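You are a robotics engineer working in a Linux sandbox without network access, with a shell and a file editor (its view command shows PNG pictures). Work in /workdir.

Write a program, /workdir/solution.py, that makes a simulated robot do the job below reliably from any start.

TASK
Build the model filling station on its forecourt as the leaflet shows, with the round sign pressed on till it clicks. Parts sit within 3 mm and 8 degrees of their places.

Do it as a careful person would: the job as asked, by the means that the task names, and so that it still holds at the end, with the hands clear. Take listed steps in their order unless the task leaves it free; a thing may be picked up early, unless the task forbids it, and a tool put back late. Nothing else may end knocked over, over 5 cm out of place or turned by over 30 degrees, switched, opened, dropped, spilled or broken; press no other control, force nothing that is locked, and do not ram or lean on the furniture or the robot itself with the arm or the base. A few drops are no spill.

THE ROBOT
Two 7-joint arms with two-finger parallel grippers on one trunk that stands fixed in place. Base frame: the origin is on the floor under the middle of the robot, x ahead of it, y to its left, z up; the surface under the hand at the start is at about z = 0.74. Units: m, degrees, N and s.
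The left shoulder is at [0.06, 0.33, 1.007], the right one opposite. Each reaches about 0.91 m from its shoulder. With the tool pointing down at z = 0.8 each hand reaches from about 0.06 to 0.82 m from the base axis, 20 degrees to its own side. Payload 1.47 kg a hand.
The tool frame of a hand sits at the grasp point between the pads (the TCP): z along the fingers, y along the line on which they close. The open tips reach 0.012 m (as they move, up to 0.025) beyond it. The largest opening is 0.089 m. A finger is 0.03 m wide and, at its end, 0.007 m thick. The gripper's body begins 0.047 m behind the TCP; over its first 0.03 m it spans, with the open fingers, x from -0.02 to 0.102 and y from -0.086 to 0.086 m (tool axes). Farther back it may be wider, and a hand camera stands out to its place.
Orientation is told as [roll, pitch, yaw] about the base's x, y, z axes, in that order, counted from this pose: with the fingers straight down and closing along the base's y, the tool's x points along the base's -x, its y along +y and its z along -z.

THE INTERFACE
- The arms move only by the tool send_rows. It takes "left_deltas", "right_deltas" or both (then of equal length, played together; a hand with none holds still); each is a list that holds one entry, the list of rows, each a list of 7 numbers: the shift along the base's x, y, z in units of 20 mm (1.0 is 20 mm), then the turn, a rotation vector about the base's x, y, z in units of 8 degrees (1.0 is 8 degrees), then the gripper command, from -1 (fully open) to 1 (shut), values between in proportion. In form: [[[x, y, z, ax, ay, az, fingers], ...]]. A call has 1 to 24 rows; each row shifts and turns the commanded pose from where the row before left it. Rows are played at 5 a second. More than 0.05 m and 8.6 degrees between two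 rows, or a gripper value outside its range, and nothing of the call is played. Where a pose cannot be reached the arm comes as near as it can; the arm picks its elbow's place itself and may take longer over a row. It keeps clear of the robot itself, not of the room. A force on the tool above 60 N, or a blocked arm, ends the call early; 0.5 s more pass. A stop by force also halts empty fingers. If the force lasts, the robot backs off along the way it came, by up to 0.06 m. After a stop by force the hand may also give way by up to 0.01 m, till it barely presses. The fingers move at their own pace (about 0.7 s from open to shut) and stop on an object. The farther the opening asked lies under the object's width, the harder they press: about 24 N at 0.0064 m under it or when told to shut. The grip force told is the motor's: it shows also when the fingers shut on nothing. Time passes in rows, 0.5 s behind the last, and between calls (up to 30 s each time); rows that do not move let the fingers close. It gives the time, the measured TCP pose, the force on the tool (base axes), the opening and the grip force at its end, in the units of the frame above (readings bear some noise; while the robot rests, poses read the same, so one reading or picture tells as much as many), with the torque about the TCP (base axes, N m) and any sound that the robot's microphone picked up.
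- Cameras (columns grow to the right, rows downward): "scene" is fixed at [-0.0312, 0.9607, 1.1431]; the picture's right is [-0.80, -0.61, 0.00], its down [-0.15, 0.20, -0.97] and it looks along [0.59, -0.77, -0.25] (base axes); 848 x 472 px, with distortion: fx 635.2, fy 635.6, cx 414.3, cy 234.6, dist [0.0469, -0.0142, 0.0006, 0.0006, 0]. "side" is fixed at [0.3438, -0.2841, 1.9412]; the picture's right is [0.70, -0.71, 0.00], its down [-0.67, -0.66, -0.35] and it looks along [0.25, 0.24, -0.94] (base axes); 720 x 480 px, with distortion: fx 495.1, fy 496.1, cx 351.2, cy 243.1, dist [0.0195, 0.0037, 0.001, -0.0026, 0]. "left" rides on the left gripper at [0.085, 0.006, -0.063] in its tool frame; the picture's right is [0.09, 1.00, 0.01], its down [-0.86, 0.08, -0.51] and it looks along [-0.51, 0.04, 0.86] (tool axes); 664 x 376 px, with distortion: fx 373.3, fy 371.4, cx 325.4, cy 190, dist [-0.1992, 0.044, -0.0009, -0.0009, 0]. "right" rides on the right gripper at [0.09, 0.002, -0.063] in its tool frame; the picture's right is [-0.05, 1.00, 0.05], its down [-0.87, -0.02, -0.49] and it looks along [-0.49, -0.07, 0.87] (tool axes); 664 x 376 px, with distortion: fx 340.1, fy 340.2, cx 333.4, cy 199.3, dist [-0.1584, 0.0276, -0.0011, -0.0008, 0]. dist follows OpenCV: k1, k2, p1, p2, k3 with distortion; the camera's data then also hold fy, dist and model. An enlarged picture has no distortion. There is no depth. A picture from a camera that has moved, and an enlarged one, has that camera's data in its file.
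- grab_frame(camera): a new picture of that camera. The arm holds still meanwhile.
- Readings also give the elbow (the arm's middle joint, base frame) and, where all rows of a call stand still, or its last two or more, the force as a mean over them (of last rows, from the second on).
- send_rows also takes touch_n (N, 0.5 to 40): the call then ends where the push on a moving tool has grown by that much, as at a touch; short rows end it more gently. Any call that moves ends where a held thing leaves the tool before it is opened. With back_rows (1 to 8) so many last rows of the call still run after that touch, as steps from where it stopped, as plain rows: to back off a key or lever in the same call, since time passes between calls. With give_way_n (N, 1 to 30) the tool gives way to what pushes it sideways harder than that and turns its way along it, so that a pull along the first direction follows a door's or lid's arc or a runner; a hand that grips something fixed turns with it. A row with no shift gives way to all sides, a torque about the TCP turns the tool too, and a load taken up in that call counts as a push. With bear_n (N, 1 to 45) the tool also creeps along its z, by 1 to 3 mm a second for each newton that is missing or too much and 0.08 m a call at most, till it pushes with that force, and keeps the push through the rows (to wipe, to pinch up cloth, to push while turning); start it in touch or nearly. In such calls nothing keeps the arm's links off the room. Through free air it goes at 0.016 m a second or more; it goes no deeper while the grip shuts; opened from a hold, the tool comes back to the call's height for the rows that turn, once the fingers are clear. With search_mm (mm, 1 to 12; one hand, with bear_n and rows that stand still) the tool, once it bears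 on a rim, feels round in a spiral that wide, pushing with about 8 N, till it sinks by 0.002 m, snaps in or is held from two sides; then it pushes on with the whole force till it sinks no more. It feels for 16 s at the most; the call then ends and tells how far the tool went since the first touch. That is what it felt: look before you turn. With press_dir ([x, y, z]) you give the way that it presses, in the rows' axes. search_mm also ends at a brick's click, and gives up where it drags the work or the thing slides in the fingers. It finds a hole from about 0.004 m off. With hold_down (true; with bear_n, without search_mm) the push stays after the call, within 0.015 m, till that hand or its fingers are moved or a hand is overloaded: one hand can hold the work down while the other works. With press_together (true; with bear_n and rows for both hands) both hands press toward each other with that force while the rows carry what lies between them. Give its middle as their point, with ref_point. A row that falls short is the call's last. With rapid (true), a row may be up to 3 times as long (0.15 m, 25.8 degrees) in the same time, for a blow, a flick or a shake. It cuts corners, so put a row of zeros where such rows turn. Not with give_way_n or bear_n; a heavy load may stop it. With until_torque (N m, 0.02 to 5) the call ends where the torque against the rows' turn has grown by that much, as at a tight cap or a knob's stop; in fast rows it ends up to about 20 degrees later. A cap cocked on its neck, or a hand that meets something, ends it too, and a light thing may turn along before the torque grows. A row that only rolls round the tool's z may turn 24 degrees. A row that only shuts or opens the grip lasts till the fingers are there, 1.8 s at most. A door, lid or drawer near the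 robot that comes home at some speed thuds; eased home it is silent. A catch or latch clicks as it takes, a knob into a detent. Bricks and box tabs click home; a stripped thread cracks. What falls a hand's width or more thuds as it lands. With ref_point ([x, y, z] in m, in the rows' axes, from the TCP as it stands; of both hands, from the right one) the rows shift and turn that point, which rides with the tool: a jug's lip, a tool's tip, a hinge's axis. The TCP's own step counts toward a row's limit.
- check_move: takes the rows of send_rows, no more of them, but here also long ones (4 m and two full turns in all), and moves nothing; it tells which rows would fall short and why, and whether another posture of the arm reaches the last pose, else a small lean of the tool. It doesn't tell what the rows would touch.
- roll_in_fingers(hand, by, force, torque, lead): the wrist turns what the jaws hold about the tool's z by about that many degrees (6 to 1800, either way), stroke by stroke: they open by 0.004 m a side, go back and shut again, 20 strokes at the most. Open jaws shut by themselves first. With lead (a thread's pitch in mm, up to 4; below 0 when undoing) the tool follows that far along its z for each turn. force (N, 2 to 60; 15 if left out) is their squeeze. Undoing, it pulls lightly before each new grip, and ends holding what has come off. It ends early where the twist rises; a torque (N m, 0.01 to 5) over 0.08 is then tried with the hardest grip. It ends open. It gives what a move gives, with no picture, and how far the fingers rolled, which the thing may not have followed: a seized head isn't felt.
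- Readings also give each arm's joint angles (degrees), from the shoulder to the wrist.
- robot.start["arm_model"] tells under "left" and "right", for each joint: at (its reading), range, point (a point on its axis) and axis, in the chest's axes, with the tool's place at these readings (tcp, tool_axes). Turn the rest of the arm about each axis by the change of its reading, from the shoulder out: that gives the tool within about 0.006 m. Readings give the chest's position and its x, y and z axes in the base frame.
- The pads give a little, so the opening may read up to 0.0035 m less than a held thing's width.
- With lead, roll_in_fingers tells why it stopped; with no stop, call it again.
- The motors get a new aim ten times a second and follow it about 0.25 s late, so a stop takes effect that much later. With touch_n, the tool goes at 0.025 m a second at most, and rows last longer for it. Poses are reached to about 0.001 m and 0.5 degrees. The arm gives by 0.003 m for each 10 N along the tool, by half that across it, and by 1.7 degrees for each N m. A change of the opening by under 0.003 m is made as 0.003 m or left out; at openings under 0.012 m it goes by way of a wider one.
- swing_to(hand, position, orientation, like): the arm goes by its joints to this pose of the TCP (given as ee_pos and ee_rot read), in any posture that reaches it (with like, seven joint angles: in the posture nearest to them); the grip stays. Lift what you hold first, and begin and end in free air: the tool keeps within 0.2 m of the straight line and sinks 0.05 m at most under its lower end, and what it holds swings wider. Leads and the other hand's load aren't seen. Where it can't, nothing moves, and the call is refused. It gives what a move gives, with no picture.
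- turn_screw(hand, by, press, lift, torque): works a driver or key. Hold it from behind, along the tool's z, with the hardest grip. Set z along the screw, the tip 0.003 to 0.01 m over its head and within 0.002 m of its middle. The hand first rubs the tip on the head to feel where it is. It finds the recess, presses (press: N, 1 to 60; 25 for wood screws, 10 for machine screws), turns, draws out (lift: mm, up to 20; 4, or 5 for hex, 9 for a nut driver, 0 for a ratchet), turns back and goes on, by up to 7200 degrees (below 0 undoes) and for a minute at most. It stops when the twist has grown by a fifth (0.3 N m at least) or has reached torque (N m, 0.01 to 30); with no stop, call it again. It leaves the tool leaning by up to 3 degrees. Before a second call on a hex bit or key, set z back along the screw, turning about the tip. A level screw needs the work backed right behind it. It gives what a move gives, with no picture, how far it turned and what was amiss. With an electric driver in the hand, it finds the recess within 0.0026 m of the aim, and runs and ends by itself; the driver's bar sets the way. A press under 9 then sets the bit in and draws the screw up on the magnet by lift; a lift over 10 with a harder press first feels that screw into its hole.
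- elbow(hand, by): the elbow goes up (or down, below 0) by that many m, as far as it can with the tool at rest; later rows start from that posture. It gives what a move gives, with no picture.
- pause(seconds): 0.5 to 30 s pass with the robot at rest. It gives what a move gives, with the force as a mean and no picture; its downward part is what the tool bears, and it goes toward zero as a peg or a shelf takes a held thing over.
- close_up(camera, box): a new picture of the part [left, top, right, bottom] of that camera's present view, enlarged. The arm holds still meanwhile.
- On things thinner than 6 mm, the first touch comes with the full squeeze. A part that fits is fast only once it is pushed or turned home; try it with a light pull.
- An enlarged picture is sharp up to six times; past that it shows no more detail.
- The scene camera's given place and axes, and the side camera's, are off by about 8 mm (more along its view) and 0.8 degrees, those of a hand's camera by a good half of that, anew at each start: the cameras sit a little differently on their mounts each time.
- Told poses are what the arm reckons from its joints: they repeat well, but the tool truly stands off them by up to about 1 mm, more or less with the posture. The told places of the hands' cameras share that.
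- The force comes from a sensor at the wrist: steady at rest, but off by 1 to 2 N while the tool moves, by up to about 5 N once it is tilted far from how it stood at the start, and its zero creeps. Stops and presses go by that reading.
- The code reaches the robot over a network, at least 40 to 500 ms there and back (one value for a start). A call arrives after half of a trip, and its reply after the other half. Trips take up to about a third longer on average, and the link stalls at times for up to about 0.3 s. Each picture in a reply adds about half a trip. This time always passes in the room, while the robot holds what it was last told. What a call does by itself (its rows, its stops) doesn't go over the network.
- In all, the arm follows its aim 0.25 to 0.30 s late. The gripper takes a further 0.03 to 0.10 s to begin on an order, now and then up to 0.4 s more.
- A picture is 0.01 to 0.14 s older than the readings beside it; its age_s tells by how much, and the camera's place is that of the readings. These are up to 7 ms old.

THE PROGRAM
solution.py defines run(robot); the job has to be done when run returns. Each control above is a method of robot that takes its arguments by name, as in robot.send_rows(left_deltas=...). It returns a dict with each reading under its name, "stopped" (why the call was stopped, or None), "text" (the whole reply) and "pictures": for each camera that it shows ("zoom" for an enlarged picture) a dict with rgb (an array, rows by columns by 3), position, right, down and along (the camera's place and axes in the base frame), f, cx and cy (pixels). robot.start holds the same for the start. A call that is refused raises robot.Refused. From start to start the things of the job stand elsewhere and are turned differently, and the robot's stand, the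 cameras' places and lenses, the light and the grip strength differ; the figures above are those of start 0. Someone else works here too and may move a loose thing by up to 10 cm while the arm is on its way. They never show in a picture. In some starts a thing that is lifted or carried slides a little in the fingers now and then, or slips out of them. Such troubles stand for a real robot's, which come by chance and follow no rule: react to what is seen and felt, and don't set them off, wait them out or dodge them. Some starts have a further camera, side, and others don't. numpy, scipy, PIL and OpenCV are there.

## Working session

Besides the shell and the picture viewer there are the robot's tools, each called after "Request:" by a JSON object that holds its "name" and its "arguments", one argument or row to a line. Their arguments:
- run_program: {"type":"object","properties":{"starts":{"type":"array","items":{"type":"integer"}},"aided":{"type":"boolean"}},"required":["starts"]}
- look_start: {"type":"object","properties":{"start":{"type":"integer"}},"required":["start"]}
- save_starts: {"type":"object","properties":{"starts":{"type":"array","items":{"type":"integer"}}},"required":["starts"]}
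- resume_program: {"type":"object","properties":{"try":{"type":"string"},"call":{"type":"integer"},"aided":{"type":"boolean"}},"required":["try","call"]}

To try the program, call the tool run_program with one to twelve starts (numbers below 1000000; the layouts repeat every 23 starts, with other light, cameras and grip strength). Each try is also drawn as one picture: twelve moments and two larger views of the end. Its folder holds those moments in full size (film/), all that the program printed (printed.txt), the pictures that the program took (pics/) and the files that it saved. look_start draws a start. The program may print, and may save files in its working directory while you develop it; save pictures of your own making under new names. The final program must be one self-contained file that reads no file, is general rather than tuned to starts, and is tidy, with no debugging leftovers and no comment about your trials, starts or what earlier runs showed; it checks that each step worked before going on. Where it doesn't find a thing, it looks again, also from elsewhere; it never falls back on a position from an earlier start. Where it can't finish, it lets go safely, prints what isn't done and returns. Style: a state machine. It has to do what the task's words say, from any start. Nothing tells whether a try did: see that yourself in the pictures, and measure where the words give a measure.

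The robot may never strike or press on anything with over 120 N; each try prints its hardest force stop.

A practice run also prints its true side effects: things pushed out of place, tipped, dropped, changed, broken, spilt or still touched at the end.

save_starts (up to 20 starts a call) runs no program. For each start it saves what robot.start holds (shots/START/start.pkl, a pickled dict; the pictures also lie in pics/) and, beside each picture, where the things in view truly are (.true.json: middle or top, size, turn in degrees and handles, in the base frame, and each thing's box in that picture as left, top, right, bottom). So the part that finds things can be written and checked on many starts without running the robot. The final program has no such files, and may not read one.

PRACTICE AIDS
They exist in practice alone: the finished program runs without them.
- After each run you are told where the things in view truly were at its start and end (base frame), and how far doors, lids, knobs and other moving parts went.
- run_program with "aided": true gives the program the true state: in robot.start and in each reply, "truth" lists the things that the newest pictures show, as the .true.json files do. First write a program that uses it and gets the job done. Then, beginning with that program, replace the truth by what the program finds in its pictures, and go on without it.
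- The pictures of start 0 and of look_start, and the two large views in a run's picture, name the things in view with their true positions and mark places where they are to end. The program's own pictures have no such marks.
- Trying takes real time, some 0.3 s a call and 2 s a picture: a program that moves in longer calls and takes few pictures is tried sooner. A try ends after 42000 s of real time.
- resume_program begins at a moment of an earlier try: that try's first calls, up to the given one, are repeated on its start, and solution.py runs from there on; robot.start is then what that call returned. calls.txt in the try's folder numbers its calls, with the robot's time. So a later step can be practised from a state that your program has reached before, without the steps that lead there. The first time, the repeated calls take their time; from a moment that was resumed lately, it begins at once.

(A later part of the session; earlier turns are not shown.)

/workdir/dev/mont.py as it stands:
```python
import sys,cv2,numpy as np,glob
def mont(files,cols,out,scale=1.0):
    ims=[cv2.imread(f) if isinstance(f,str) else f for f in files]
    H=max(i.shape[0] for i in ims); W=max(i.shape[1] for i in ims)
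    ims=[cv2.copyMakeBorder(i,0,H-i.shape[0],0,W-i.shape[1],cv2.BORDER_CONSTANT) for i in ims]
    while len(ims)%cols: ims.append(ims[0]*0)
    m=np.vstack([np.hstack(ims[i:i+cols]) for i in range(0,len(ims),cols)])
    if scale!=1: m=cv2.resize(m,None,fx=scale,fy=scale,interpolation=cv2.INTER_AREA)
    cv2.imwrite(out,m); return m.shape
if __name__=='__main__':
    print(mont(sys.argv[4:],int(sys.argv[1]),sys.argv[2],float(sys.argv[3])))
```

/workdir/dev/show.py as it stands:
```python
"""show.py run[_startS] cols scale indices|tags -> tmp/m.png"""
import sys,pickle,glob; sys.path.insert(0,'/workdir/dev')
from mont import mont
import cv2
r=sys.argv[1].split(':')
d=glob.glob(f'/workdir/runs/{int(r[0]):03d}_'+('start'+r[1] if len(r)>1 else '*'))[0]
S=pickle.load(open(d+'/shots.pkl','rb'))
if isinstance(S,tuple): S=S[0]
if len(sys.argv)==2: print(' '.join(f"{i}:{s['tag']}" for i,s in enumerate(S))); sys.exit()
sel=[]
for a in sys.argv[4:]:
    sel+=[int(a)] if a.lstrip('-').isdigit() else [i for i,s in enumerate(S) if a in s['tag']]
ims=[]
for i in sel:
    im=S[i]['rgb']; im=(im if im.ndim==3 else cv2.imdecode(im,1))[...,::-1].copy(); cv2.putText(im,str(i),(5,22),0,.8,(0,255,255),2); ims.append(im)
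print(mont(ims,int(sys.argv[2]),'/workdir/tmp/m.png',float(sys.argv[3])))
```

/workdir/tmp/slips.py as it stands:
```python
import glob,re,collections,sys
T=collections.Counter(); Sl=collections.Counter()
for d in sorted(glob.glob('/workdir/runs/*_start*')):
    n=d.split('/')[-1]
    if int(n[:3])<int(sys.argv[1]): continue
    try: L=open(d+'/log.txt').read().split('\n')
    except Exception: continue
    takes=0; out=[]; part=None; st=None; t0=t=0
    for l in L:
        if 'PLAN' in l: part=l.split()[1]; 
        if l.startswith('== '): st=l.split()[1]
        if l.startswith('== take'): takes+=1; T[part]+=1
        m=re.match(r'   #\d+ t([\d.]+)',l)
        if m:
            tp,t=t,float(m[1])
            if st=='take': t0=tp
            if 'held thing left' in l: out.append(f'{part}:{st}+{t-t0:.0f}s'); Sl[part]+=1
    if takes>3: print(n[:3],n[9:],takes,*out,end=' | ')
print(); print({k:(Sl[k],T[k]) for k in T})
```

```bash
cd /workdir && python3 dev/show.py 50:1027 3 0.75 31 34 35 37 38 39; awk '/== survey call 111/,/== approach call 162/' runs/050_start1027/log.txt | grep -v '#\|picture\|offsets\|cal ' | cut -c1-150
```

```text
(566, 1494, 3)
== survey call 111 real 540
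   locate forecourt [30, 31, 32, 33] 0.88 [0.2, -0.1, -0.1] [0.0, -0.0, -0.0]
   review 13s missing [] 
     canopy 0.67 [465.4, -241.6, 752.0] [-1.5, -4.6, 21.5] 
     long wall 0.66 [675.1, 296.6, 753.8] [0.0, 0.0, 88.6] 
     roof 0.76 [542.9, 361.8, 753.5] [0.1, 0.1, 70.4] 
     taxi 0.89 [463.5, 242.4, 749.7] [0.3, 6.8, 176.8] 
     column 0.45 [750.9, -211.3, 752.9] [-0.8, -0.1, 3.2] 
     short wall 0.47 [795.5, 282.8, 752.1] [0.7, -0.3, 88.8] 
     short wall 0.45 [797.0, 315.9, 753.0] [0.1, 1.4, 89.2] 
     red pump 0.69 [645.6, -193.2, 754.0] [-0.7, 0.5, 35.2] 
     green pump 0.54 [666.1, -214.3, 753.0] [-0.7, 1.1, 47.2] 
     sign 0.47 [661.0, -302.3, 760.4] [92.2, -2.3, 113.2]
== choose call 129 real 596
   review 10s missing ['shop front'] 
     short wall 0.37 [633.7, 109.1, 787.2] [101.3, -45.4, -17.6] 
     short wall 0.29 [787.0, 314.9, 753.4] [7.7, 1.4, 89.0]
   PLAN short wall left w35.2 tilt 12/20 [-0.0, 6.3, 57.2] [180.0, -20.0, -90.0] 
== approach call 135 real 634
   locate short wall [40] 0.17 [-0.7, 0.1, -0.0] [-0.0, 0.1, 2.0]
== take call 138 real 647
!! Trouble('the hand met something on its way to the short wall')
== recover call 140 real 650
== survey call 143 real 655
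   locate forecourt [41, 42, 43, 44] 0.90 [-0.1, 0.1, 0.1] [0.0, -0.0, -0.0]
   review 31s missing ['shop front'] 
     canopy 0.73 [464.2, -240.4, 753.0] [0.1, -3.8, 20.1] 
     long wall 0.70 [675.0, 296.9, 753.9] [0.2, -0.0, 88.7] 
     roof 0.81 [542.7, 361.6, 754.6] [-0.1, 1.2, 70.1] 
     taxi 0.90 [463.6, 242.3, 750.3] [0.5, 6.5, 177.1] 
     short wall 0.44 [787.5, 262.3, 752.7] [5.7, -3.0, 89.3] 
     short wall 0.32 [789.5, 319.0, 753.3] [5.4, 1.2, 88.2] 
     red pump 0.66 [645.5, -193.4, 753.9] [-1.0, 0.5, 34.7] 
     green pump 0.49 [666.3, -212.5, 754.4] [-1.1, 0.8, 47.2] 
     sign 0.43 [660.8, -302.0, 760.5] [91.8, -2.6, 114.7] 
     pole 0.51 [773.6, -281.3, 754.3] [-0.2, 0.3, 93.9]
   review 86s missing [] 
     canopy 0.73 [463.9, -240.7, 753.5] [-0.2, -3.2, 20.1] 
     roof 0.82 [542.7, 361.6, 754.6] [-0.1, 1.1, 70.1] 
     taxi 0.90 [463.6, 242.3, 750.3] [0.5, 6.5, 177.1] 
     column 0.42 [751.0, -209.5, 754.3] [-0.7, -0.6, 3.6] 
     short wall 0.46 [782.5, 265.4, 753.9] [9.5, -5.4, 91.5] 
     red pump 0.66 [645.5, -193.4, 753.8] [-0.9, 0.5, 34.6] 
     green pump 0.45 [666.8, -211.3, 754.7] [-0.8, -0.6, 47.7] 
     sign 0.44 [660.9, -302.2, 760.5] [91.4, -2.6, 115.6] 
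     pole 0.51 [773.6, -281.2, 754.3] [-0.2, 0.2, 94.0] 
     long wall 0.70 [675.0, 296.9, 753.9] [0.2, -0.1, 88.7] 
     shop front 0.29 [821.1, -386.5, 797.9] [49.8, 77.7, 150.9]
== choose call 162 real 820
   review 9s missing [] 
     long wall 0.77 [675.9, 296.8, 753.2] [-0.8, -0.0, 88.6] 
     short wall 0.47 [778.6, 257.3, 754.2] [12.6, -0.4, 88.4] 
     short wall 0.27 [795.4, 303.0, 751.5] [0.7, -0.5, 88.8]
   PLAN short wall left w8.0 tilt 1/0 [-0.0, 0.0, 91.8] [180.0, 0.0, 0.0] STAGE
== approach call 168 real 890
   locate short wall [51] 0.27 [0.0, -2.3, -0.0] [-0.0, 0.1, 0.5]
== take call 171 real 916
== bring call 176 real 930
== aim call 179 real 941
   locate short wall [52, 53] 0.19 [0.9, -0.8, 2.1] [-7.7, -0.1, 0.2]
   locate short wall [52, 53] 0.23 [-1.0, -0.6, 4.0] [-1.3, -8.4, -1.7]
   locate short wall [52, 53] 0.13 [-3.0, -0.2, 14.2] [-2.6, 0.7, -4.5]
   locate short wall [52, 53] 0.15 [-13.6, -0.9, 5.7] [-2.1, 26.3, -2.1]
   locate short wall [52, 53] 0.20 [-4.0, 0.4, 7.7] [18.2, 14.9, 7.2]
   locate short wall [52, 53] 0.21 [0.2, -1.0, 6.3] [-1.2, 16.7, -1.4]
   locate short wall [52, 53] 0.23 [-0.9, -0.5, 4.0] [-1.2, 6.4, -2.1]
   locate short wall [52, 53] 0.25 [-0.5, -0.6, 3.4] [-1.6, -4.6, -1.3]
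   locate short wall [52, 53] 0.18 [0.3, -0.0, -3.8] [-1.5, 6.4, 1.3]
   locate short wall [52, 53] 0.18 [0.2, -0.2, 0.0] [-2.4, 0.9, 2.0]
   locate short wall [52, 53] 0.18 [-1.7, -0.0, -2.2] [-2.0, 1.6, 3.2]
   locate short wall [52, 53] 0.14 [-5.8, -0.1, -1.5] [-1.0, -8.9, 4.1]
   locate short wall [52, 53] 0.17 [-4.8, -0.4, -1.3] [-0.0, -19.5, 4.8]
   reconcile [0.1, 0.0, -0.3] [0.1, 0.0, 0.2]
== bring call 183 real 953
== aim call 188 real 966
   locate short wall [54, 55] 0.24 [-0.3, -0.1, 0.2] [0.2, -0.1, -0.3]
   locate short wall [54, 55] 0.24 [-6.2, -0.4, 0.3] [0.1, 0.3, 1.1]
   locate short wall [54, 55] 0.30 [-5.1, -0.8, -23.3] [-2.5, 13.0, -3.9]
   locate short wall [54, 55] 0.27 [1.9, -0.5, -6.7] [-3.7, -7.9, -3.7]
   locate short wall [54, 55] 0.27 [1.9, -0.6, -6.7] [-3.6, -22.8, -2.9]
   locate short wall [54, 55] 0.26 [-11.8, -0.6, -0.5] [-1.3, 33.1, -1.1]
   locate short wall [54, 55] 0.24 [-0.3, -0.0, 0.2] [0.2, 14.9, -0.3]
   locate short wall [54, 55] 0.26 [-0.9, -0.4, 0.4] [0.2, 0.2, 1.0]
   locate short wall [54, 55] 0.26 [-9.0, -0.6, -0.4] [-1.0, -11.8, 0.2]
   locate short wall [54, 55] 0.25 [1.3, -0.3, -0.3] [-0.4, -25.1, 0.2]
   locate short wall [54, 55] 0.14 [-6.0, -0.5, -1.1] [0.3, 5.3, 4.2]
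   locate short wall [54, 55] 0.15 [2.3, 0.1, -2.0] [0.4, -11.1, 3.0]
   locate short wall [54, 55] 0.24 [1.4, -0.2, -4.9] [-4.1, 5.1, 4.9]
   reconcile [-0.3, -0.1, 0.1] [-0.0, 0.2, 0.2]
== lower call 192 real 976
== seat call 197 real 986
== let_go call 198 real 989
== choose call 200 real 994
   review 11s missing [] 
     canopy 0.55 [464.9, -242.2, 751.3] [-1.7, -4.6, 20.9] 
     column 0.55 [751.4, -209.5, 754.6] [-0.4, -1.0, 3.1] 
     column 0.43 [761.0, -177.8, 754.6] [-0.2, -1.2, -3.2] 
     red pump 0.85 [645.9, -192.4, 754.2] [-0.3, -0.7, 38.6] 
     green pump 0.65 [667.3, -212.5, 753.9] [-0.6, -0.8, 47.3] 
     sign 0.56 [661.0, -301.5, 761.0] [91.7, -2.5, 113.9] 
     pole 0.68 [774.5, -282.2, 752.9] [-1.2, 1.0, 94.6] 
     short wall 0.74 [558.9, -167.0, 753.7] [0.1, -0.2, -2.7] 
     short wall 0.65 [483.9, -163.6, 753.8] [-0.1, -0.3, -2.7]
   PLAN short wall left w8.0 tilt 10/10 [0.4, 0.0, 67.8] [180.0, -10.0, 0.0] 
== approach call 209 real 1026
   locate short wall [59] 0.40 [-0.4, -0.2, 0.0] [-0.4, 0.0, -0.4]
== take call 215 real 1043
== bring call 223 real 1055
== aim call 226 real 1062
   locate forecourt [60] 0.81 [-0.6, -0.1, -0.0] [-0.0, -0.0, -0.0]
   locate forecourt [61] 0.52 [-0.3, -0.3, -0.0] [0.0, -0.0, -0.0]
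   locate short wall [60, 61] 0.24 [-0.1, 0.1, 0.1] [-1.5, -0.0, 0.3]
   locate short wall [60, 61] 0.24 [-0.1, 0.1, 0.1] [-1.5, -0.0, 0.3]
   locate short wall [60, 61] 0.12 [5.0, -0.2, 0.4] [-0.7, -4.0, 0.4]
   locate short wall [60, 61] 0.09 [2.3, 0.1, 8.3] [-0.6, 13.9, -0.1]
   locate short wall [60, 61] 0.17 [0.9, -0.3, -10.5] [0.0, 5.6, -0.1]
   locate short wall [60, 61] 0.27 [15.6, 0.2, 2.9] [-1.6, 29.7, -0.7]
   locate short wall [60, 61] 0.22 [3.9, 0.2, -0.1] [-1.5, 10.0, -0.1]
   locate short wall [60, 61] 0.24 [-0.1, 0.1, 0.1] [-1.5, 0.0, 0.3]
   locate short wall [60, 61] 0.24 [-0.1, 0.1, 0.1] [-1.5, -15.0, 0.7]
   locate short wall [60, 61] 0.24 [-0.1, 0.1, 0.1] [-1.7, -30.0, 1.1]
   locate short wall [60, 61] 0.16 [14.7, 0.1, 7.3] [-0.6, 2.7, 0.6]
   locate short wall [60, 61] 0.16 [21.8, 0.1, 8.1] [-0.4, 1.7, 0.4]
   locate short wall [60, 61] 0.15 [11.3, 0.2, 12.1] [-0.7, 21.0, -0.2]
   reconcile [-0.0, -0.0, -0.0] [-0.0, -0.0, 0.0] [0.0, -0.0, -0.0] [-0.1, 0.0, 0.0]
== lean_in call 230 real 1072
== missed call 236 real 1101
== retry call 238 real 1105
== aim call 238 real 1105
   locate forecourt [62] 0.79 [0.2, -0.1, -0.3] [0.0, -0.0, -0.0]
   locate forecourt [63] 0.47 [0.2, 0.1, 0.3] [0.1, -0.0, 0.0]
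   locate short wall [62, 63] 0.24 [0.1, 0.2, 0.6] [0.0, -0.0, 0.1]
   locate short wall [62, 63] 0.24 [0.1, 0.2, 0.7] [0.0, 0.0, 0.1]
   locate short wall [62, 63] 0.12 [0.2, 0.1, -2.0] [-0.6, -3.3, 1.6]
   locate short wall [62, 63] 0.16 [1.8, 0.2, -8.4] [-0.2, 18.8, 0.3]
   locate short wall [62, 63] 0.17 [2.2, 0.3, -7.3] [-0.3, 7.7, -0.0]
   locate short wall [62, 63] 0.22 [4.4, 0.3, 0.5] [0.1, 24.0, 0.2]
   locate short wall [62, 63] 0.20 [2.9, 0.3, -1.2] [-0.0, -0.4, 0.3]
   locate short wall [62, 63] 0.22 [-0.3, 0.3, 3.1] [0.0, -0.0, 0.1]
   locate short wall [62, 63] 0.22 [-0.7, 0.3, 3.0] [0.1, -14.4, 0.2]
   locate short wall [62, 63] 0.22 [-0.6, 0.3, 3.1] [0.1, -29.5, 0.2]
   locate short wall [62, 63] 0.17 [3.9, -0.4, -3.0] [0.3, 32.0, -0.5]
   locate short wall [62, 63] 0.16 [6.1, -0.2, 0.3] [0.3, 7.0, -0.5]
   locate short wall [62, 63] 0.14 [2.0, -0.3, 1.0] [0.2, 4.5, -0.7]
   reconcile [-0.0, -0.0, -0.1] [0.0, -0.0, -0.0] [0.2, -0.0, -1.0] [0.1, -0.1, 0.1]
== lean_in call 241 real 1112
== missed call 251 real 1146
== retry call 253 real 1150
== aim call 253 real 1150
   locate forecourt [64] 0.81 [0.0, 0.0, 0.2] [-0.0, -0.0, 0.0]
   locate forecourt [65] 0.46 [0.2, 0.1, 0.6] [0.1, -0.0, 0.0]
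   locate short wall [64, 65] 0.23 [-0.3, -0.3, 2.2] [-0.1, 0.1, 0.0]
   locate short wall [64, 65] 0.23 [-0.3, -0.3, 2.2] [-0.0, 0.1, 0.0]
   locate short wall [64, 65] 0.09 [-8.0, -0.3, 0.9] [-0.4, 10.9, 1.2]
   locate short wall [64, 65] 0.16 [3.0, -0.2, -6.9] [-0.3, 22.3, 0.0]
   locate short wall [64, 65] 0.15 [7.8, -0.3, -4.1] [-0.0, 14.4, 0.3]
   locate short wall [64, 65] 0.22 [4.4, -0.3, 0.6] [-0.1, 24.0, 0.0]
   locate short wall [64, 65] 0.23 [4.7, -0.3, 0.7] [-0.1, 8.7, 0.0]
   locate short wall [64, 65] 0.23 [-0.4, -0.3, 2.2] [-0.0, 0.1, 0.0]
   locate short wall [64, 65] 0.23 [-0.4, -0.3, 2.2] [-0.0, -14.9, 0.0]
   locate short wall [64, 65] 0.21 [-1.6, -0.4, -0.7] [-0.1, -27.2, 0.1]
   locate short wall [64, 65] 0.11 [-2.6, -0.8, -9.0] [-0.1, -5.1, -0.1]
   locate short wall [64, 65] 0.18 [-7.5, -0.1, 29.3] [-0.7, 30.8, -1.0]
   locate short wall [64, 65] 0.14 [2.2, -0.8, 0.6] [0.1, 3.9, -0.6]
   reconcile [0.0, 0.0, 0.0] [-0.0, -0.0, -0.0] [0.0, -0.0, 0.0] [0.0, -0.1, 0.0]
== lean_in call 256 real 1156
== missed call 266 real 1189
== retry call 268 real 1193
== bring call 268 real 1193
== aim call 274 real 1208
   locate short wall [66, 67] 0.36 [-1.0, -0.1, -3.9] [-0.1, 0.9, 0.1]
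   locate short wall [66, 67] 0.36 [-0.3, -0.0, -3.8] [-0.0, -0.1, -0.1]
   locate short wall [66, 67] 0.31 [-10.0, -0.3, -3.1] [-0.0, -10.8, 0.6]
   locate short wall [66, 67] 0.21 [-9.0, 0.1, 5.2] [-0.5, -12.6, 1.2]
   locate short wall [66, 67] 0.13 [5.4, 0.0, -6.3] [0.2, 6.5, 0.4]
   locate short wall [66, 67] 0.30 [9.0, 0.0, -1.5] [-0.1, 20.6, 0.3]
   locate short wall [66, 67] 0.33 [-0.3, -0.0, -3.9] [-0.1, 14.9, -0.1]
   locate short wall [66, 67] 0.36 [-0.3, -0.0, -3.9] [-0.1, -0.1, -0.1]
   locate short wall [66, 67] 0.37 [-1.1, -0.1, -4.0] [-0.2, -14.0, 0.1]
   locate short wall [66, 67] 0.22 [1.8, -0.0, 0.7] [-0.0, -13.9, 0.1]
   locate short wall [66, 67] 0.18 [1.6, -0.3, 2.6] [-0.0, 32.4, -0.7]
   locate short wall [66, 67] 0.23 [3.9, -0.4, -0.1] [0.2, 8.9, -0.4]
   locate short wall [66, 67] 0.19 [1.7, -0.4, 2.7] [0.0, 2.6, -0.6]
   reconcile [-0.1, 0.0, -0.8] [-0.0, -0.8, -0.1]
== lower call 278 real 1219
== seat call 279 real 1223
== let_go call 280 real 1227
== choose call 282 real 1232
   review 3s missing [] 
     long wall 0.62 [674.5, 296.7, 753.4] [0.6, 0.2, 88.8] 
     roof 0.85 [543.1, 362.0, 753.3] [-0.6, -0.3, 69.7] 
     taxi 0.71 [463.7, 242.3, 749.8] [0.2, 6.8, 176.9] 
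     short wall 0.50 [615.4, 252.2, 757.8] [-0.2, -6.9, -90.1]
   PLAN short wall left w8.0 tilt 3/10 [0.4, 0.0, 67.8] [180.0, -10.0, 0.0] 
== approach call 290 real 1252
   locate short wall [71] 0.46 [-0.5, -2.9, 0.1] [-0.0, -0.1, 0.1]
== take call 295 real 1265
== bring call 299 real 1274
== aim call 301 real 1281
   locate forecourt [72] 0.79 [-0.1, 0.2, 0.1] [-0.0, -0.0, 0.0]
   locate forecourt [73] 0.29 [0.2, -0.1, 0.2] [0.0, -0.1, -0.0]
   locate short wall [72, 73] 0.16 [0.1, -0.0, -1.8] [-1.1, -1.8, 0.4]
   locate short wall [72, 73] 0.24 [10.6, 0.4, 19.3] [-0.8, -3.3, -0.2]
   locate short wall [72, 73] 0.15 [7.4, -0.2, -3.5] [-0.5, -28.1, 0.4]
   locate short wall [72, 73] 0.11 [3.9, -0.3, -7.8] [-0.3, 14.9, -0.1]
   locate short wall [72, 73] 0.13 [-9.4, -0.1, -2.6] [-0.7, -34.5, 0.5]
   locate short wall [72, 73] 0.47 [14.6, -0.5, 2.8] [0.2, 26.7, 0.4]
   locate short wall [72, 73] 0.47 [14.6, -0.5, 2.8] [0.2, 11.8, 0.3]
   locate short wall [72, 73] 0.47 [14.6, -0.5, 2.8] [0.2, -3.2, 0.3]
   locate short wall [72, 73] 0.47 [14.6, -0.5, 2.8] [0.2, -18.2, 0.2]
   locate short wall [72, 73] 0.47 [14.6, -0.5, 2.8] [0.2, -33.2, 0.2]
   locate short wall [72, 73] 0.22 [7.1, 0.3, 20.9] [-0.4, -35.2, 0.3]
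   locate short wall [72, 73] 0.15 [10.3, -0.5, -8.9] [0.0, 26.2, 0.0]
   locate short wall [72, 73] 0.14 [12.0, -0.4, -10.2] [-0.1, 4.9, 0.0]
   reconcile [0.0, -0.0, 0.0] [-0.0, -0.0, 0.0] [0.0, -0.0, -0.0] [0.0, 0.0, 0.0]
== bring call 305 real 1291
== aim call 310 real 1305
   locate forecourt [74] 0.76 [0.1, -0.2, -0.1] [-0.0, -0.0, -0.0]
   locate forecourt [75] 0.39 [0.2, -0.3, 0.3] [0.1, -0.0, -0.0]
   locate short wall [74, 75] 0.50 [0.4, 0.4, -0.3] [0.1, 0.0, 0.4]
   locate short wall [74, 75] 0.50 [0.5, 0.4, -0.3] [0.1, 0.0, 0.4]
   reconcile [-0.0, -0.0, -0.0] [-0.0, -0.0, 0.0] [-0.0, 0.0, -0.0] [0.0, 0.0, 0.0]
== lean_in call 314 real 1314
== missed call 320 real 1342
== retry call 322 real 1345
== aim call 322 real 1345
   locate forecourt [76] 0.77 [-0.0, 0.3, 0.0] [-0.0, -0.0, 0.0]
   locate forecourt [77] 0.51 [0.3, -0.1, 0.4] [0.0, -0.0, -0.0]
   locate short wall [76, 77] 0.49 [-0.0, -0.7, 0.5] [-0.1, -0.1, -0.1]
   locate short wall [76, 77] 0.49 [-0.0, -0.7, 0.5] [-0.0, -0.1, -0.1]
   reconcile [-0.0, 0.0, 0.0] [-0.0, -0.0, -0.0] [-0.0, -0.0, -0.0] [-0.0, 0.0, 0.0]
== lean_in call 325 real 1351
== missed call 331 real 1378
== retry call 333 real 1382
== aim call 333 real 1382
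   locate forecourt [78] 0.80 [-0.0, -0.2, 0.0] [-0.0, -0.0, 0.0]
   locate forecourt [79] 0.45 [0.2, -0.3, 0.2] [0.0, -0.0, 0.0]
   locate short wall [78, 79] 0.49 [0.2, 0.4, -0.1] [-0.1, -0.0, 0.2]
   locate short wall [78, 79] 0.49 [0.2, 0.4, -0.1] [-0.1, -0.0, 0.2]
   reconcile [-0.0, -0.0, 0.0] [-0.0, -0.0, -0.0] [-0.0, 0.0, -0.0] [-0.0, 0.0, 0.0]
== lean_in call 336 real 1387
== missed call 342 real 1413
== retry call 344 real 1417
== bring call 344 real 1417
== aim call 351 real 1435
   locate short wall [80, 81] 0.70 [-0.3, 0.1, -0.7] [0.2, -0.4, -0.0]
   locate short wall [80, 81] 0.70 [-0.3, 0.1, -0.7] [0.2, -0.4, -0.0]
   reconcile [0.1, -0.3, -0.2] [-0.3, 0.0, -0.3]
== lower call 355 real 1444
== seat call 360 real 1453
== let_go call 361 real 1456
== choose call 363 real 1461
   review 5s missing [] 
     long wall 0.77 [675.2, 297.0, 753.6] [-0.1, 0.0, 88.7] 
     shop front 0.31 [617.4, 420.8, 754.1] [-0.0, 0.5, -90.7] 
     roof 0.83 [542.8, 362.0, 753.0] [-0.4, -0.2, 70.0] 
     short wall 0.64 [616.6, 336.2, 753.7] [-0.2, -0.1, -90.1]
   PLAN short wall left w8.0 tilt 10/10 [0.4, 0.0, 67.8] [180.0, -10.0, 0.0] 
== approach call 372 real 1484
   locate short wall [85] 0.62 [0.3, -0.3, 0.1] [0.0, -0.1, -0.1]
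== take call 376 real 1495
== bring call 382 real 1505
== aim call 387 real 1519
   locate forecourt [86] 0.83 [0.1, 0.2, -0.0] [-0.0, -0.0, 0.0]
   locate forecourt [87] 0.47 [0.2, -0.2, 0.4] [0.1, -0.0, -0.0]
   locate short wall [86, 87] 0.30 [-1.0, -0.2, 0.2] [-0.1, -0.1, -0.2]
   locate short wall [86, 87] 0.30 [-1.0, -0.2, 0.2] [-0.1, -0.1, -0.2]
   locate short wall [86, 87] 0.13 [-3.7, -0.3, 2.0] [-0.1, -27.6, -0.1]
   locate short wall [86, 87] 0.09 [2.3, -0.4, 7.5] [0.2, 9.4, -0.2]
   locate short wall [86, 87] 0.10 [8.4, -0.2, 13.4] [-0.2, 14.9, -0.6]
   locate short wall [86, 87] 0.18 [23.4, -0.4, 7.2] [-0.2, 21.5, -0.5]
   locate short wall [86, 87] 0.18 [-2.0, -0.3, 3.0] [-0.3, 15.8, 0.1]
   locate short wall [86, 87] 0.30 [-1.0, -0.2, 0.2] [-0.1, -0.1, -0.2]
   locate short wall [86, 87] 0.30 [-1.0, -0.2, 0.2] [-0.1, -15.1, -0.2]
   locate short wall [86, 87] 0.30 [-1.0, -0.2, 0.2] [-0.1, -30.1, -0.2]
   locate short wall [86, 87] 0.17 [-0.6, -0.0, 19.4] [-0.3, -32.3, 0.0]
   locate short wall [86, 87] 0.10 [2.3, -0.4, -5.9] [-0.0, -0.4, -0.2]
   locate short wall [86, 87] 0.16 [4.7, -0.4, 0.7] [0.1, 11.9, -0.3]
   reconcile [-0.0, 0.0, 0.0] [-0.0, -0.0, 0.0] [-0.0, -0.0, 0.0] [-0.0, 0.0, -0.0]
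== lean_in call 391 real 1529
== missed call 397 real 1558
== retry call 399 real 1562
== aim call 399 real 1562
   locate forecourt [88] 0.82 [-0.0, -0.2, -0.1] [-0.0, -0.0, -0.0]
   locate forecourt [89] 0.38 [0.1, -0.3, 0.3] [0.0, -0.0, -0.0]
   locate short wall [88, 89] 0.29 [0.3, 0.3, -0.5] [0.1, -0.1, -0.0]
   locate short wall [88, 89] 0.29 [0.3, 0.3, -0.5] [0.1, -0.1, -0.0]
   locate short wall [88, 89] 0.08 [16.6, 0.1, -1.4] [-0.5, -11.6, 0.0]
   locate short wall [88, 89] 0.10 [-0.2, 0.4, 15.0] [-0.2, 17.0, -0.0]
   locate short wall [88, 89] 0.09 [-1.0, 0.4, 14.3] [-0.2, 3.7, -0.0]
   locate short wall [88, 89] 0.22 [8.1, 0.3, -10.9] [-0.6, 22.6, -0.2]
   locate short wall [88, 89] 0.29 [0.3, 0.3, -0.5] [0.1, 14.9, 0.0]
   locate short wall [88, 89] 0.29 [0.3, 0.3, -0.5] [0.1, -0.1, -0.0]
   locate short wall [88, 89] 0.21 [0.2, 0.6, 18.3] [-0.5, -4.9, 0.1]
   locate short wall [88, 89] 0.13 [-2.0, 0.1, -9.3] [-0.5, 2.0, 0.3]
   locate short wall [88, 89] 0.09 [-9.1, 0.5, 19.1] [0.2, 10.6, 0.3]
   locate short wall [88, 89] 0.12 [-2.1, 0.1, -5.6] [0.0, 17.4, -0.0]
   locate short wall [88, 89] 0.17 [2.0, 0.4, 20.0] [0.1, 6.2, -0.0]
   reconcile [-0.0, -0.0, -0.0] [-0.0, -0.0, -0.0] [0.0, 0.0, 0.0] [0.0, -0.0, -0.0]
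== lean_in call 402 real 1568
== missed call 408 real 1596
== retry call 410 real 1601
== aim call 410 real 1601
   locate forecourt [90] 0.83 [-0.2, -0.1, 0.1] [-0.0, -0.0, -0.0]
   locate forecourt [91] 0.23 [0.5, -0.0, 0.5] [0.0, 0.0, -0.1]
   locate short wall [90, 91] 0.26 [0.8, -0.7, 1.1] [-0.4, -0.0, 0.0]
   locate short wall [90, 91] 0.28 [1.3, -0.7, -1.1] [-0.4, -0.4, 0.1]
   locate short wall [90, 91] 0.10 [-5.6, -0.7, 0.5] [-0.5, 3.0, 0.1]
   locate short wall [90, 91] 0.09 [-7.4, -0.6, 4.6] [-0.5, -16.1, 0.1]
   locate short wall [90, 91] 0.11 [-0.8, -0.5, 17.7] [-0.1, 7.9, -0.4]
   locate short wall [90, 91] 0.28 [1.3, -0.7, -1.2] [-0.5, 29.6, -0.1]
   locate short wall [90, 91] 0.24 [1.1, -0.7, 0.9] [-0.6, 14.1, -0.1]
   locate short wall [90, 91] 0.28 [1.3, -0.7, -1.1] [-0.3, -0.4, 0.1]
   locate short wall [90, 91] 0.28 [1.3, -0.7, -1.1] [-0.4, -15.4, 0.3]
   locate short wall [90, 91] 0.18 [-14.3, -0.6, -6.5] [-0.4, -7.1, -0.1]
   locate short wall [90, 91] 0.08 [-0.6, -0.5, 0.0] [-0.1, 0.4, -0.3]
   locate short wall [90, 91] 0.10 [-2.1, -0.6, -2.4] [-0.2, 5.3, -0.3]
   locate short wall [90, 91] 0.15 [-6.3, -0.7, 0.4] [-0.3, 24.2, -0.5]
   reconcile [0.0, -0.0, 0.0] [-0.0, -0.0, -0.0] [-0.5, -0.0, 0.2] [-0.0, -0.1, 0.0]
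== lean_in call 413 real 1609
== missed call 419 real 1641
== retry call 421 real 1646
== bring call 421 real 1646
== aim call 428 real 1666
   locate short wall [92, 93] 0.58 [-0.2, 0.3, -1.4] [0.4, -0.5, 0.4]
   locate short wall [92, 93] 0.58 [-0.3, 0.3, -1.5] [0.3, -0.4, 0.3]
   reconcile [0.4, 0.1, -0.1] [0.1, 0.1, -0.1]
== lower call 432 real 1675
== seat call 437 real 1683
== let_go call 438 real 1686
== choose call 440 real 1690
   review 6s missing ['shop front'] 
     long wall 0.66 [676.0, 297.2, 754.7] [-0.8, -0.3, 88.7] 
     roof 0.92 [543.0, 361.8, 753.5] [0.2, -0.0, 70.0] 
     taxi 0.74 [464.0, 242.4, 750.2] [0.1, 6.7, 177.1] 
     short wall 0.60 [615.1, 256.5, 754.4] [0.1, 0.1, -91.3]
   PLAN short wall left w8.0 tilt 10/10 [0.4, 0.0, 67.8] [180.0, -10.0, 0.0] 
== approach call 448 real 1714
   locate short wall [97] 0.50 [-0.1, 0.2, 0.1] [-0.0, -0.3, -0.1]
== take call 453 real 1729
== bring call 461 real 1742
== aim call 463 real 1751
   locate forecourt [98] 0.78 [0.2, 0.1, -0.1] [-0.0, -0.0, 0.0]
   locate forecourt [99] 0.41 [0.1, 0.1, 0.4] [0.1, -0.0, 0.0]
   locate short wall [98, 99] 0.23 [-0.4, 0.1, 1.4] [-1.4, -0.3, 0.3]
   locate short wall [98, 99] 0.23 [-0.4, 0.1, 1.5] [-1.3, -0.3, 0.3]
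   locate short wall [98, 99] 0.14 [5.0, -0.2, 1.8] [-0.6, -3.5, 0.4]
   locate short wall [98, 99] 0.16 [3.0, -0.4, -6.0] [0.2, 22.5, 0.2]
   locate short wall [98, 99] 0.16 [4.1, -0.3, -5.2] [-0.2, 7.4, -0.1]
   locate short wall [98, 99] 0.37 [25.1, 0.1, 6.7] [-1.1, 28.9, -0.3]
   locate short wall [98, 99] 0.22 [3.6, 0.2, 1.7] [-1.4, 9.5, -0.1]
   locate short wall [98, 99] 0.23 [-0.3, 0.1, 1.5] [-1.3, -0.3, 0.3]
   locate short wall [98, 99] 0.22 [3.5, 0.2, 1.8] [-1.5, -20.2, 0.6]
   locate short wall [98, 99] 0.13 [-7.2, 0.1, 0.0] [-1.7, -30.1, 1.0]
   locate short wall [98, 99] 0.16 [12.9, -0.3, -4.1] [-0.2, 27.4, 0.3]
   locate short wall [98, 99] 0.18 [-8.1, 0.7, 30.8] [-0.8, 30.7, -0.3]
   locate short wall [98, 99] 0.24 [8.8, -0.5, -6.8] [-0.0, 14.7, 0.2]
   reconcile [-0.0, 0.0, -0.0] [-0.0, -0.0, 0.0] [0.0, 0.0, 0.0] [-0.1, 0.0, 0.0]
== bring call 467 real 1760
== aim call 472 real 1774
   locate forecourt [100] 0.77 [0.1, 0.1, 0.2] [-0.0, -0.0, -0.0]
   locate forecourt [101] 0.27 [0.2, 0.0, 0.4] [0.0, -0.0, -0.0]
   locate short wall [100, 101] 0.46 [3.5, -0.0, 0.5] [-0.2, 0.9, -0.3]
   locate short wall [100, 101] 0.46 [8.3, -0.0, 1.3] [-0.2, 0.9, -0.2]
   reconcile [0.0, -0.0, 0.0] [-0.0, -0.0, -0.0] [0.2, 0.0, 0.1] [-0.0, -0.0, -0.0]
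== lean_in call 476 real 1782
== missed call 486 real 1815
== retry call 488 real 1819
== aim call 488 real 1819
   locate forecourt [102] 0.76 [-0.0, -0.0, -0.2] [-0.0, -0.0, 0.0]
   locate forecourt [103] 0.24 [0.1, -0.3, 0.1] [0.0, -0.0, 0.0]
   locate short wall [102, 103] 0.49 [2.1, 0.1, 0.3] [-0.2, -0.2, 0.1]
   locate short wall [102, 103] 0.49 [10.5, 0.1, 2.0] [-0.2, 0.1, 0.1]
   reconcile [-0.0, 0.0, -0.0] [-0.0, -0.0, 0.0] [0.0, 0.0, 0.1] [-0.0, 0.0, 0.0]
== lean_in call 491 real 1824
== missed call 497 real 1851
== retry call 499 real 1856
== aim call 499 real 1856
   locate forecourt [104] 0.76 [-0.2, -0.2, 0.2] [-0.0, -0.0, 0.0]
   locate forecourt [105] 0.31 [-0.1, -0.3, 0.3] [0.0, -0.0, -0.0]
   locate short wall [104, 105] 0.48 [0.3, 0.1, 0.2] [0.0, 0.5, -0.1]
   locate short wall [104, 105] 0.47 [11.2, 0.0, 2.0] [0.1, 0.2, 0.0]
   reconcile [0.0, -0.0, 0.0] [-0.0, -0.0, -0.0] [0.0, 0.0, -0.0] [0.0, -0.0, -0.0]
== lean_in call 502 real 1861
== missed call 508 real 1889
== retry call 510 real 1893
== bring call 510 real 1894
== aim call 517 real 1912
   locate short wall [106, 107] 0.43 [3.5, 0.2, -0.4] [0.6, -0.8, 0.0]
   locate short wall [106, 107] 0.42 [4.2, 0.0, -0.4] [0.7, -1.0, 0.2]
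   locate short wall [106, 107] 0.33 [-5.9, 0.2, -7.5] [-1.4, -18.7, 1.8]
   locate short wall [106, 107] 0.24 [-18.3, 1.0, 2.9] [-0.6, -9.0, 0.5]
   locate short wall [106, 107] 0.43 [4.3, 0.0, -0.5] [1.0, 43.8, 0.9]
   locate short wall [106, 107] 0.43 [4.1, 0.1, -0.4] [0.8, 29.0, 0.5]
   locate short wall [106, 107] 0.42 [4.2, 0.0, -0.4] [0.8, 13.9, 0.3]
   locate short wall [106, 107] 0.43 [4.0, 0.1, -0.4] [0.7, -0.9, 0.1]
   locate short wall [106, 107] 0.43 [4.1, 0.0, -0.4] [0.8, -16.0, -0.1]
   locate short wall [106, 107] 0.43 [16.8, 0.1, 2.1] [1.0, -30.7, -0.6]
   locate short wall [106, 107] 0.22 [20.9, 0.3, 7.4] [0.3, -25.7, -0.7]
   locate short wall [106, 107] 0.18 [10.9, 0.8, -13.7] [0.8, 19.1, 0.3]
   locate short wall [106, 107] 0.17 [8.5, 0.6, -11.9] [0.5, 0.3, -0.2]
   reconcile [0.1, 0.1, -0.6] [-0.1, 0.2, -0.1]
== lower call 521 real 1921
== seat call 524 real 1929
== let_go call 525 real 1931
== choose call 527 real 1939
   review 6s missing ['shop front'] 
     roof 0.77 [543.2, 361.9, 753.6] [-0.8, -0.5, 69.7] 
     taxi 0.79 [464.2, 242.4, 749.9] [0.0, 6.7, 176.9] 
     short wall 0.56 [597.2, 313.4, 753.8] [-0.0, -1.3, 89.3]
   PLAN short wall left w8.0 tilt 9/10 [0.4, 0.0, 67.8] [180.0, -10.0, 0.0] 
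== approach call 536 real 1965
```

View /workdir/tmp/m.png

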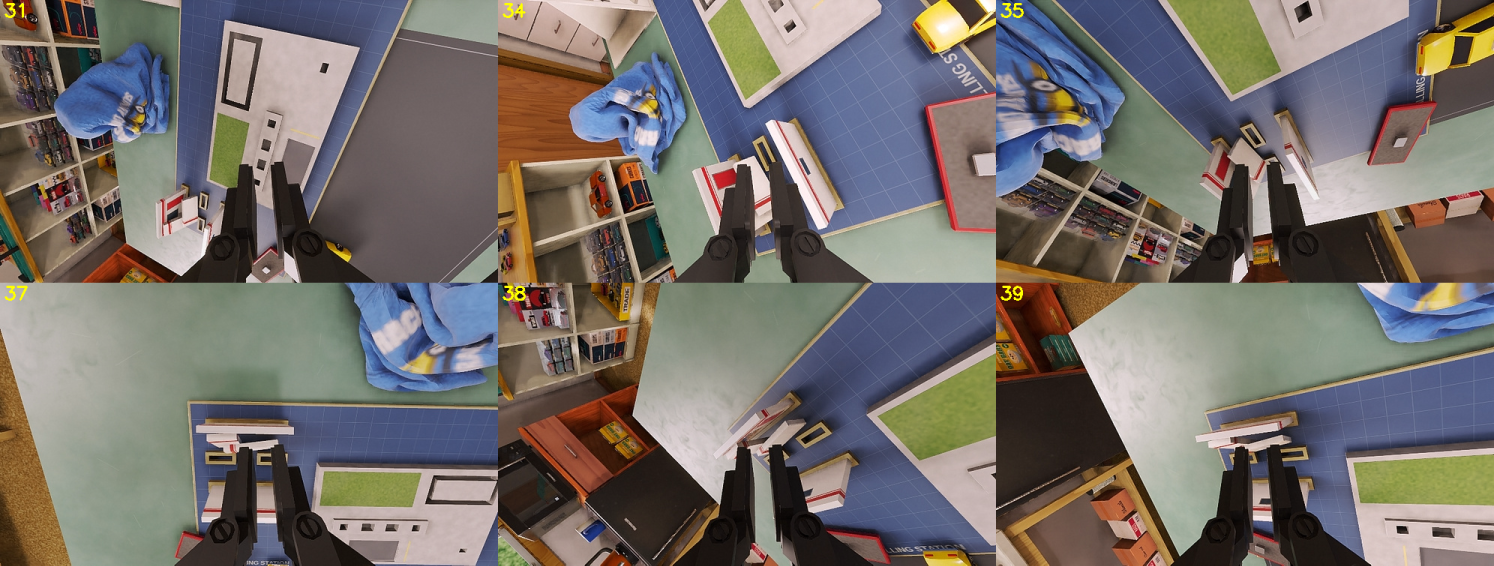

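```bash
cd /workdir && python3 tmp/slips.py 20 2>&1 | cut -c1-150 | tail -45; python3 dev/show.py 50:1030 4 0.56 195 197 198 204 ; cp tmp/m.png tmp/m1.png; python3 dev/show.py 50:1031 4 0.56 246 247 248 324; python3 -c "
import cv2,numpy as np
a,b=cv2.imread('/workdir/tmp/m1.png'),cv2.imread('/workdir/tmp/m.png'); cv2.imwrite('/workdir/tmp/m.png',np.vstack([a,b]))"; awk '/== take call 87/,/== survey/' runs/050_start1030/log.txt | cut -c1-130; grep '^     pole' runs/050_start1030/log.txt | tail -14 | cut -c1-70;  grep '^     canopy' runs/050_start1031/log.txt | tail -16 | cut -c1-70
```

```text
025 0 6 | 025 13 7 | 029 0 12 | 029 10 11 | 029 13 7 | 032 24 12 | 032 26 13 | 032 27 16 | 032 28 14 | 032 30 10 | 033 31 14 column:bring+9s | 033 32 
{'short': (3, 160), 'long': (1, 72), 'shop': (4, 79), 'roof': (3, 69), 'red': (5, 72), 'green': (2, 86), 'column': (3, 117), 'canopy': (1, 76), 'pole'
(211, 1487, 3)
(211, 1487, 3)
== take call 876 real 2688
   #877 t1762.0 send_rows l 1  F [0.4, -0.3, 0.4] w 22.0  
   #878 t1765.9 send_rows l 16 {'touch_n': 4} F [0.5, 0.4, 0.2] w 22.0  
   #879 t1766.7 send_rows l 1  F [0.4, -0.2, 0.4] w 22.0  
   #880 t1767.8 send_rows l 1  F [0.4, -0.3, 0.3] w 0.0  
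!! Trouble('the pole is not between the fingers')
== recover call 880 real 2695
   #881 t1769.0 send_rows l 1  F [0.5, -0.5, 0.4] w 10.0  
   #882 t1770.8 send_rows l 4  F [0.3, -0.3, 0.1] w 10.0  
   #883 t1773.3 swing_to l 0  dj 1 dp 0.9 w 10.0  
   #884 t1775.1 swing_to l 0  dj 2 dp 0.9 w 10.0  
== survey call 884 real 2702
     pole 0.77 [610.0, 356.5, 754.9] [0.0, -0.1, 88.4] 
     pole 0.65 [610.1, 356.2, 755.1] [-0.0, 0.1, 88.7] 
     pole 0.68 [610.0, 356.4, 755.0] [-0.0, -0.0, 86.9]
     pole 0.77 [727.2, 188.9, 757.8] [89.8, 2.0, 142.6]
     pole 0.84 [787.4, 268.2, 758.8] [90.0, -0.7, -37.5]
     pole 0.83 [706.3, 227.8, 759.2] [90.1, -0.8, 171.8]
     pole 0.94 [801.0, 210.4, 759.1] [90.2, -0.4, 169.6]
     pole 0.78 [800.9, 210.1, 758.5] [89.7, 1.0, 169.7]
     pole 0.90 [801.3, 210.6, 758.9] [89.9, 1.1, 169.7]
     pole 0.38 [693.0, 363.8, 747.6] [-1.4, 0.5, 90.7]
     pole 0.82 [817.9, 302.8, 759.1] [90.1, -0.6, -10.3]
     pole 0.84 [818.3, 302.6, 758.8] [90.1, -1.3, -10.4]
     pole 0.41 [765.1, 354.9, 747.2] [-3.2, 1.4, 153.9]
     pole 0.43 [657.8, 371.4, 757.2] [100.3, -74.8, -106.3]
     canopy 0.75 [824.0, 246.4, 740.7] [-1.3, -0.1, 138.5] 
     canopy 0.73 [824.5, 246.8, 740.0] [-1.6, -0.8, 139.3] 
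     canopy 0.73 [824.6, 246.8, 740.0] [-1.6, -0.8, 139.4] 
     canopy 0.58 [823.8, 246.4, 740.9] [-0.9, -0.1, 138.3] 
     canopy 0.69 [824.3, 246.7, 740.5] [-1.0, -0.1, 138.1]
     canopy 0.32 [891.9, 202.2, 738.7] [-1.1, 6.3, 81.7] 
     canopy 0.70 [803.7, 71.1, 756.6] [0.3, -0.2, 109.3]
     canopy 0.78 [803.2, 71.3, 756.5] [-0.9, 0.1, 109.3] 
     canopy 0.61 [803.6, 71.2, 756.7] [0.5, -0.2, 109.3]
     canopy 0.75 [803.4, 71.1, 756.9] [-0.3, -0.1, 109.3] 
     canopy 0.69 [803.6, 71.0, 756.4] [-0.2, -0.1, 109.3]
     canopy 0.73 [803.1, 71.2, 756.8] [-1.0, -0.0, 109.3] 
     canopy 0.79 [803.7, 71.2, 756.7] [-0.7, -0.0, 109.4]
     canopy 0.75 [803.4, 71.2, 756.8] [-0.7, -0.0, 109.3] 
     canopy 0.48 [799.8, 81.7, 756.5] [-1.3, 1.9, 108.8]
     canopy 0.56 [718.4, -63.9, 847.3] [-0.0, -0.0, 83.1]
```

View /workdir/tmp/m.png

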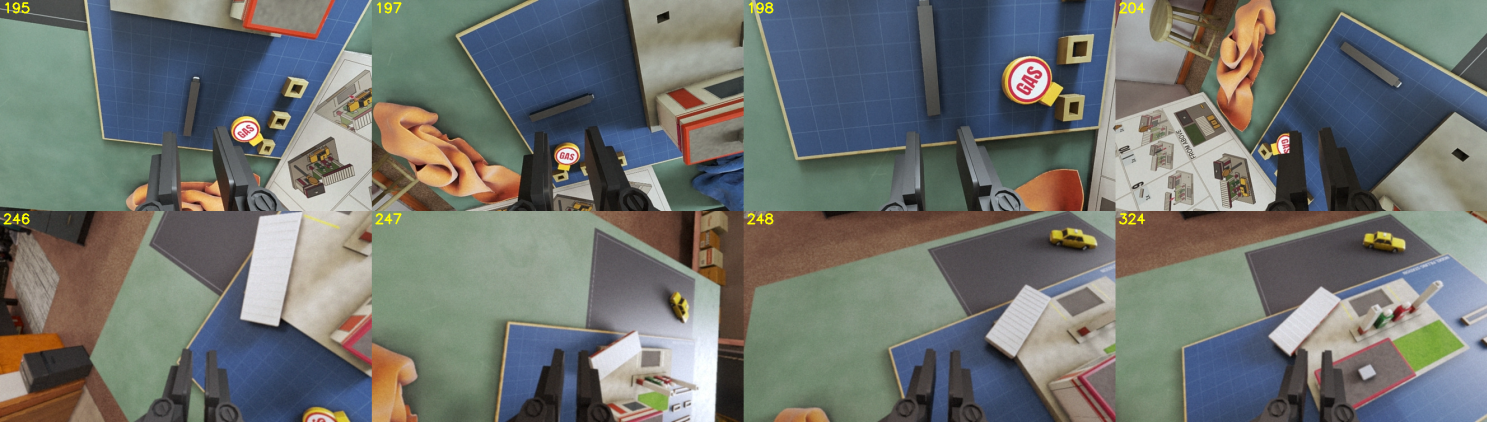

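```bash
cd /workdir && python3 tmp/slips.py 20 2>&1 | tr '|' '\n' | grep ':' | cut -c1-260; cat tmp/slips.py | head -30
```

```text
 033 31 14 column:bring+9s 
 033 34 15 taxi:bring+9s 
 034 37 14 sign:bring+6s 
 034 53 17 taxi:bring+4s 
 035 63 16 roof:bring+3s roof:bring+4s 
 036 47 16 taxi:bring+4s taxi:bring+30s 
 043 88 24 red:bring+11s green:bring+4s 
 044 1013 15 column:bring+6s 
 044 1014 20 short:take+2s short:take+2s shop:bring+6s roof:take+2s red:bring+7s 
 044 1015 14 taxi:bring+5s taxi:bring+10s 
 044 1016 17 shop:bring+4s column:bring+10s 
 046 1022 7 shop:bring+8s 
 046 1023 16 short:bring+7s taxi:bring+6s 
 046 1024 8 green:bring+11s 
 046 1025 17 shop:bring+5s red:bring+8s canopy:bring+4s 
 049 1027 6 long:bring+8s 
 049 1029 24 red:bring+36s 
 050 1031 30 red:bring+8s 
{'short': (3, 160), 'long': (1, 72), 'shop': (4, 79), 'roof': (3, 69), 'red': (5, 72), 'green': (2, 86), 'column': (3, 117), 'canopy': (1, 76), 'pole': (0, 57), 'sign': (1, 62), 'taxi': (7, 81)}
import glob,re,collections,sys
T=collections.Counter(); Sl=collections.Counter()
for d in sorted(glob.glob('/workdir/runs/*_start*')):
    n=d.split('/')[-1]
    if int(n[:3])<int(sys.argv[1]): continue
    try: L=open(d+'/log.txt').read().split('\n')
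    except Exception: continue
    takes=0; out=[]; part=None; st=None; t0=t=0
    for l in L:
        if 'PLAN' in l: part=l.split()[1]; 
        if l.startswith('== '): st=l.split()[1]
        if l.startswith('== take'): takes+=1; T[part]+=1
        m=re.match(r'   #\d+ t([\d.]+)',l)
        if m:
            tp,t=t,float(m[1])
            if st=='take': t0=tp
            if 'held thing left' in l: out.append(f'{part}:{st}+{t-t0:.0f}s'); Sl[part]+=1
    if takes>3: print(n[:3],n[9:],takes,*out,end=' | ')
print(); print({k:(Sl[k],T[k]) for k in T})
```

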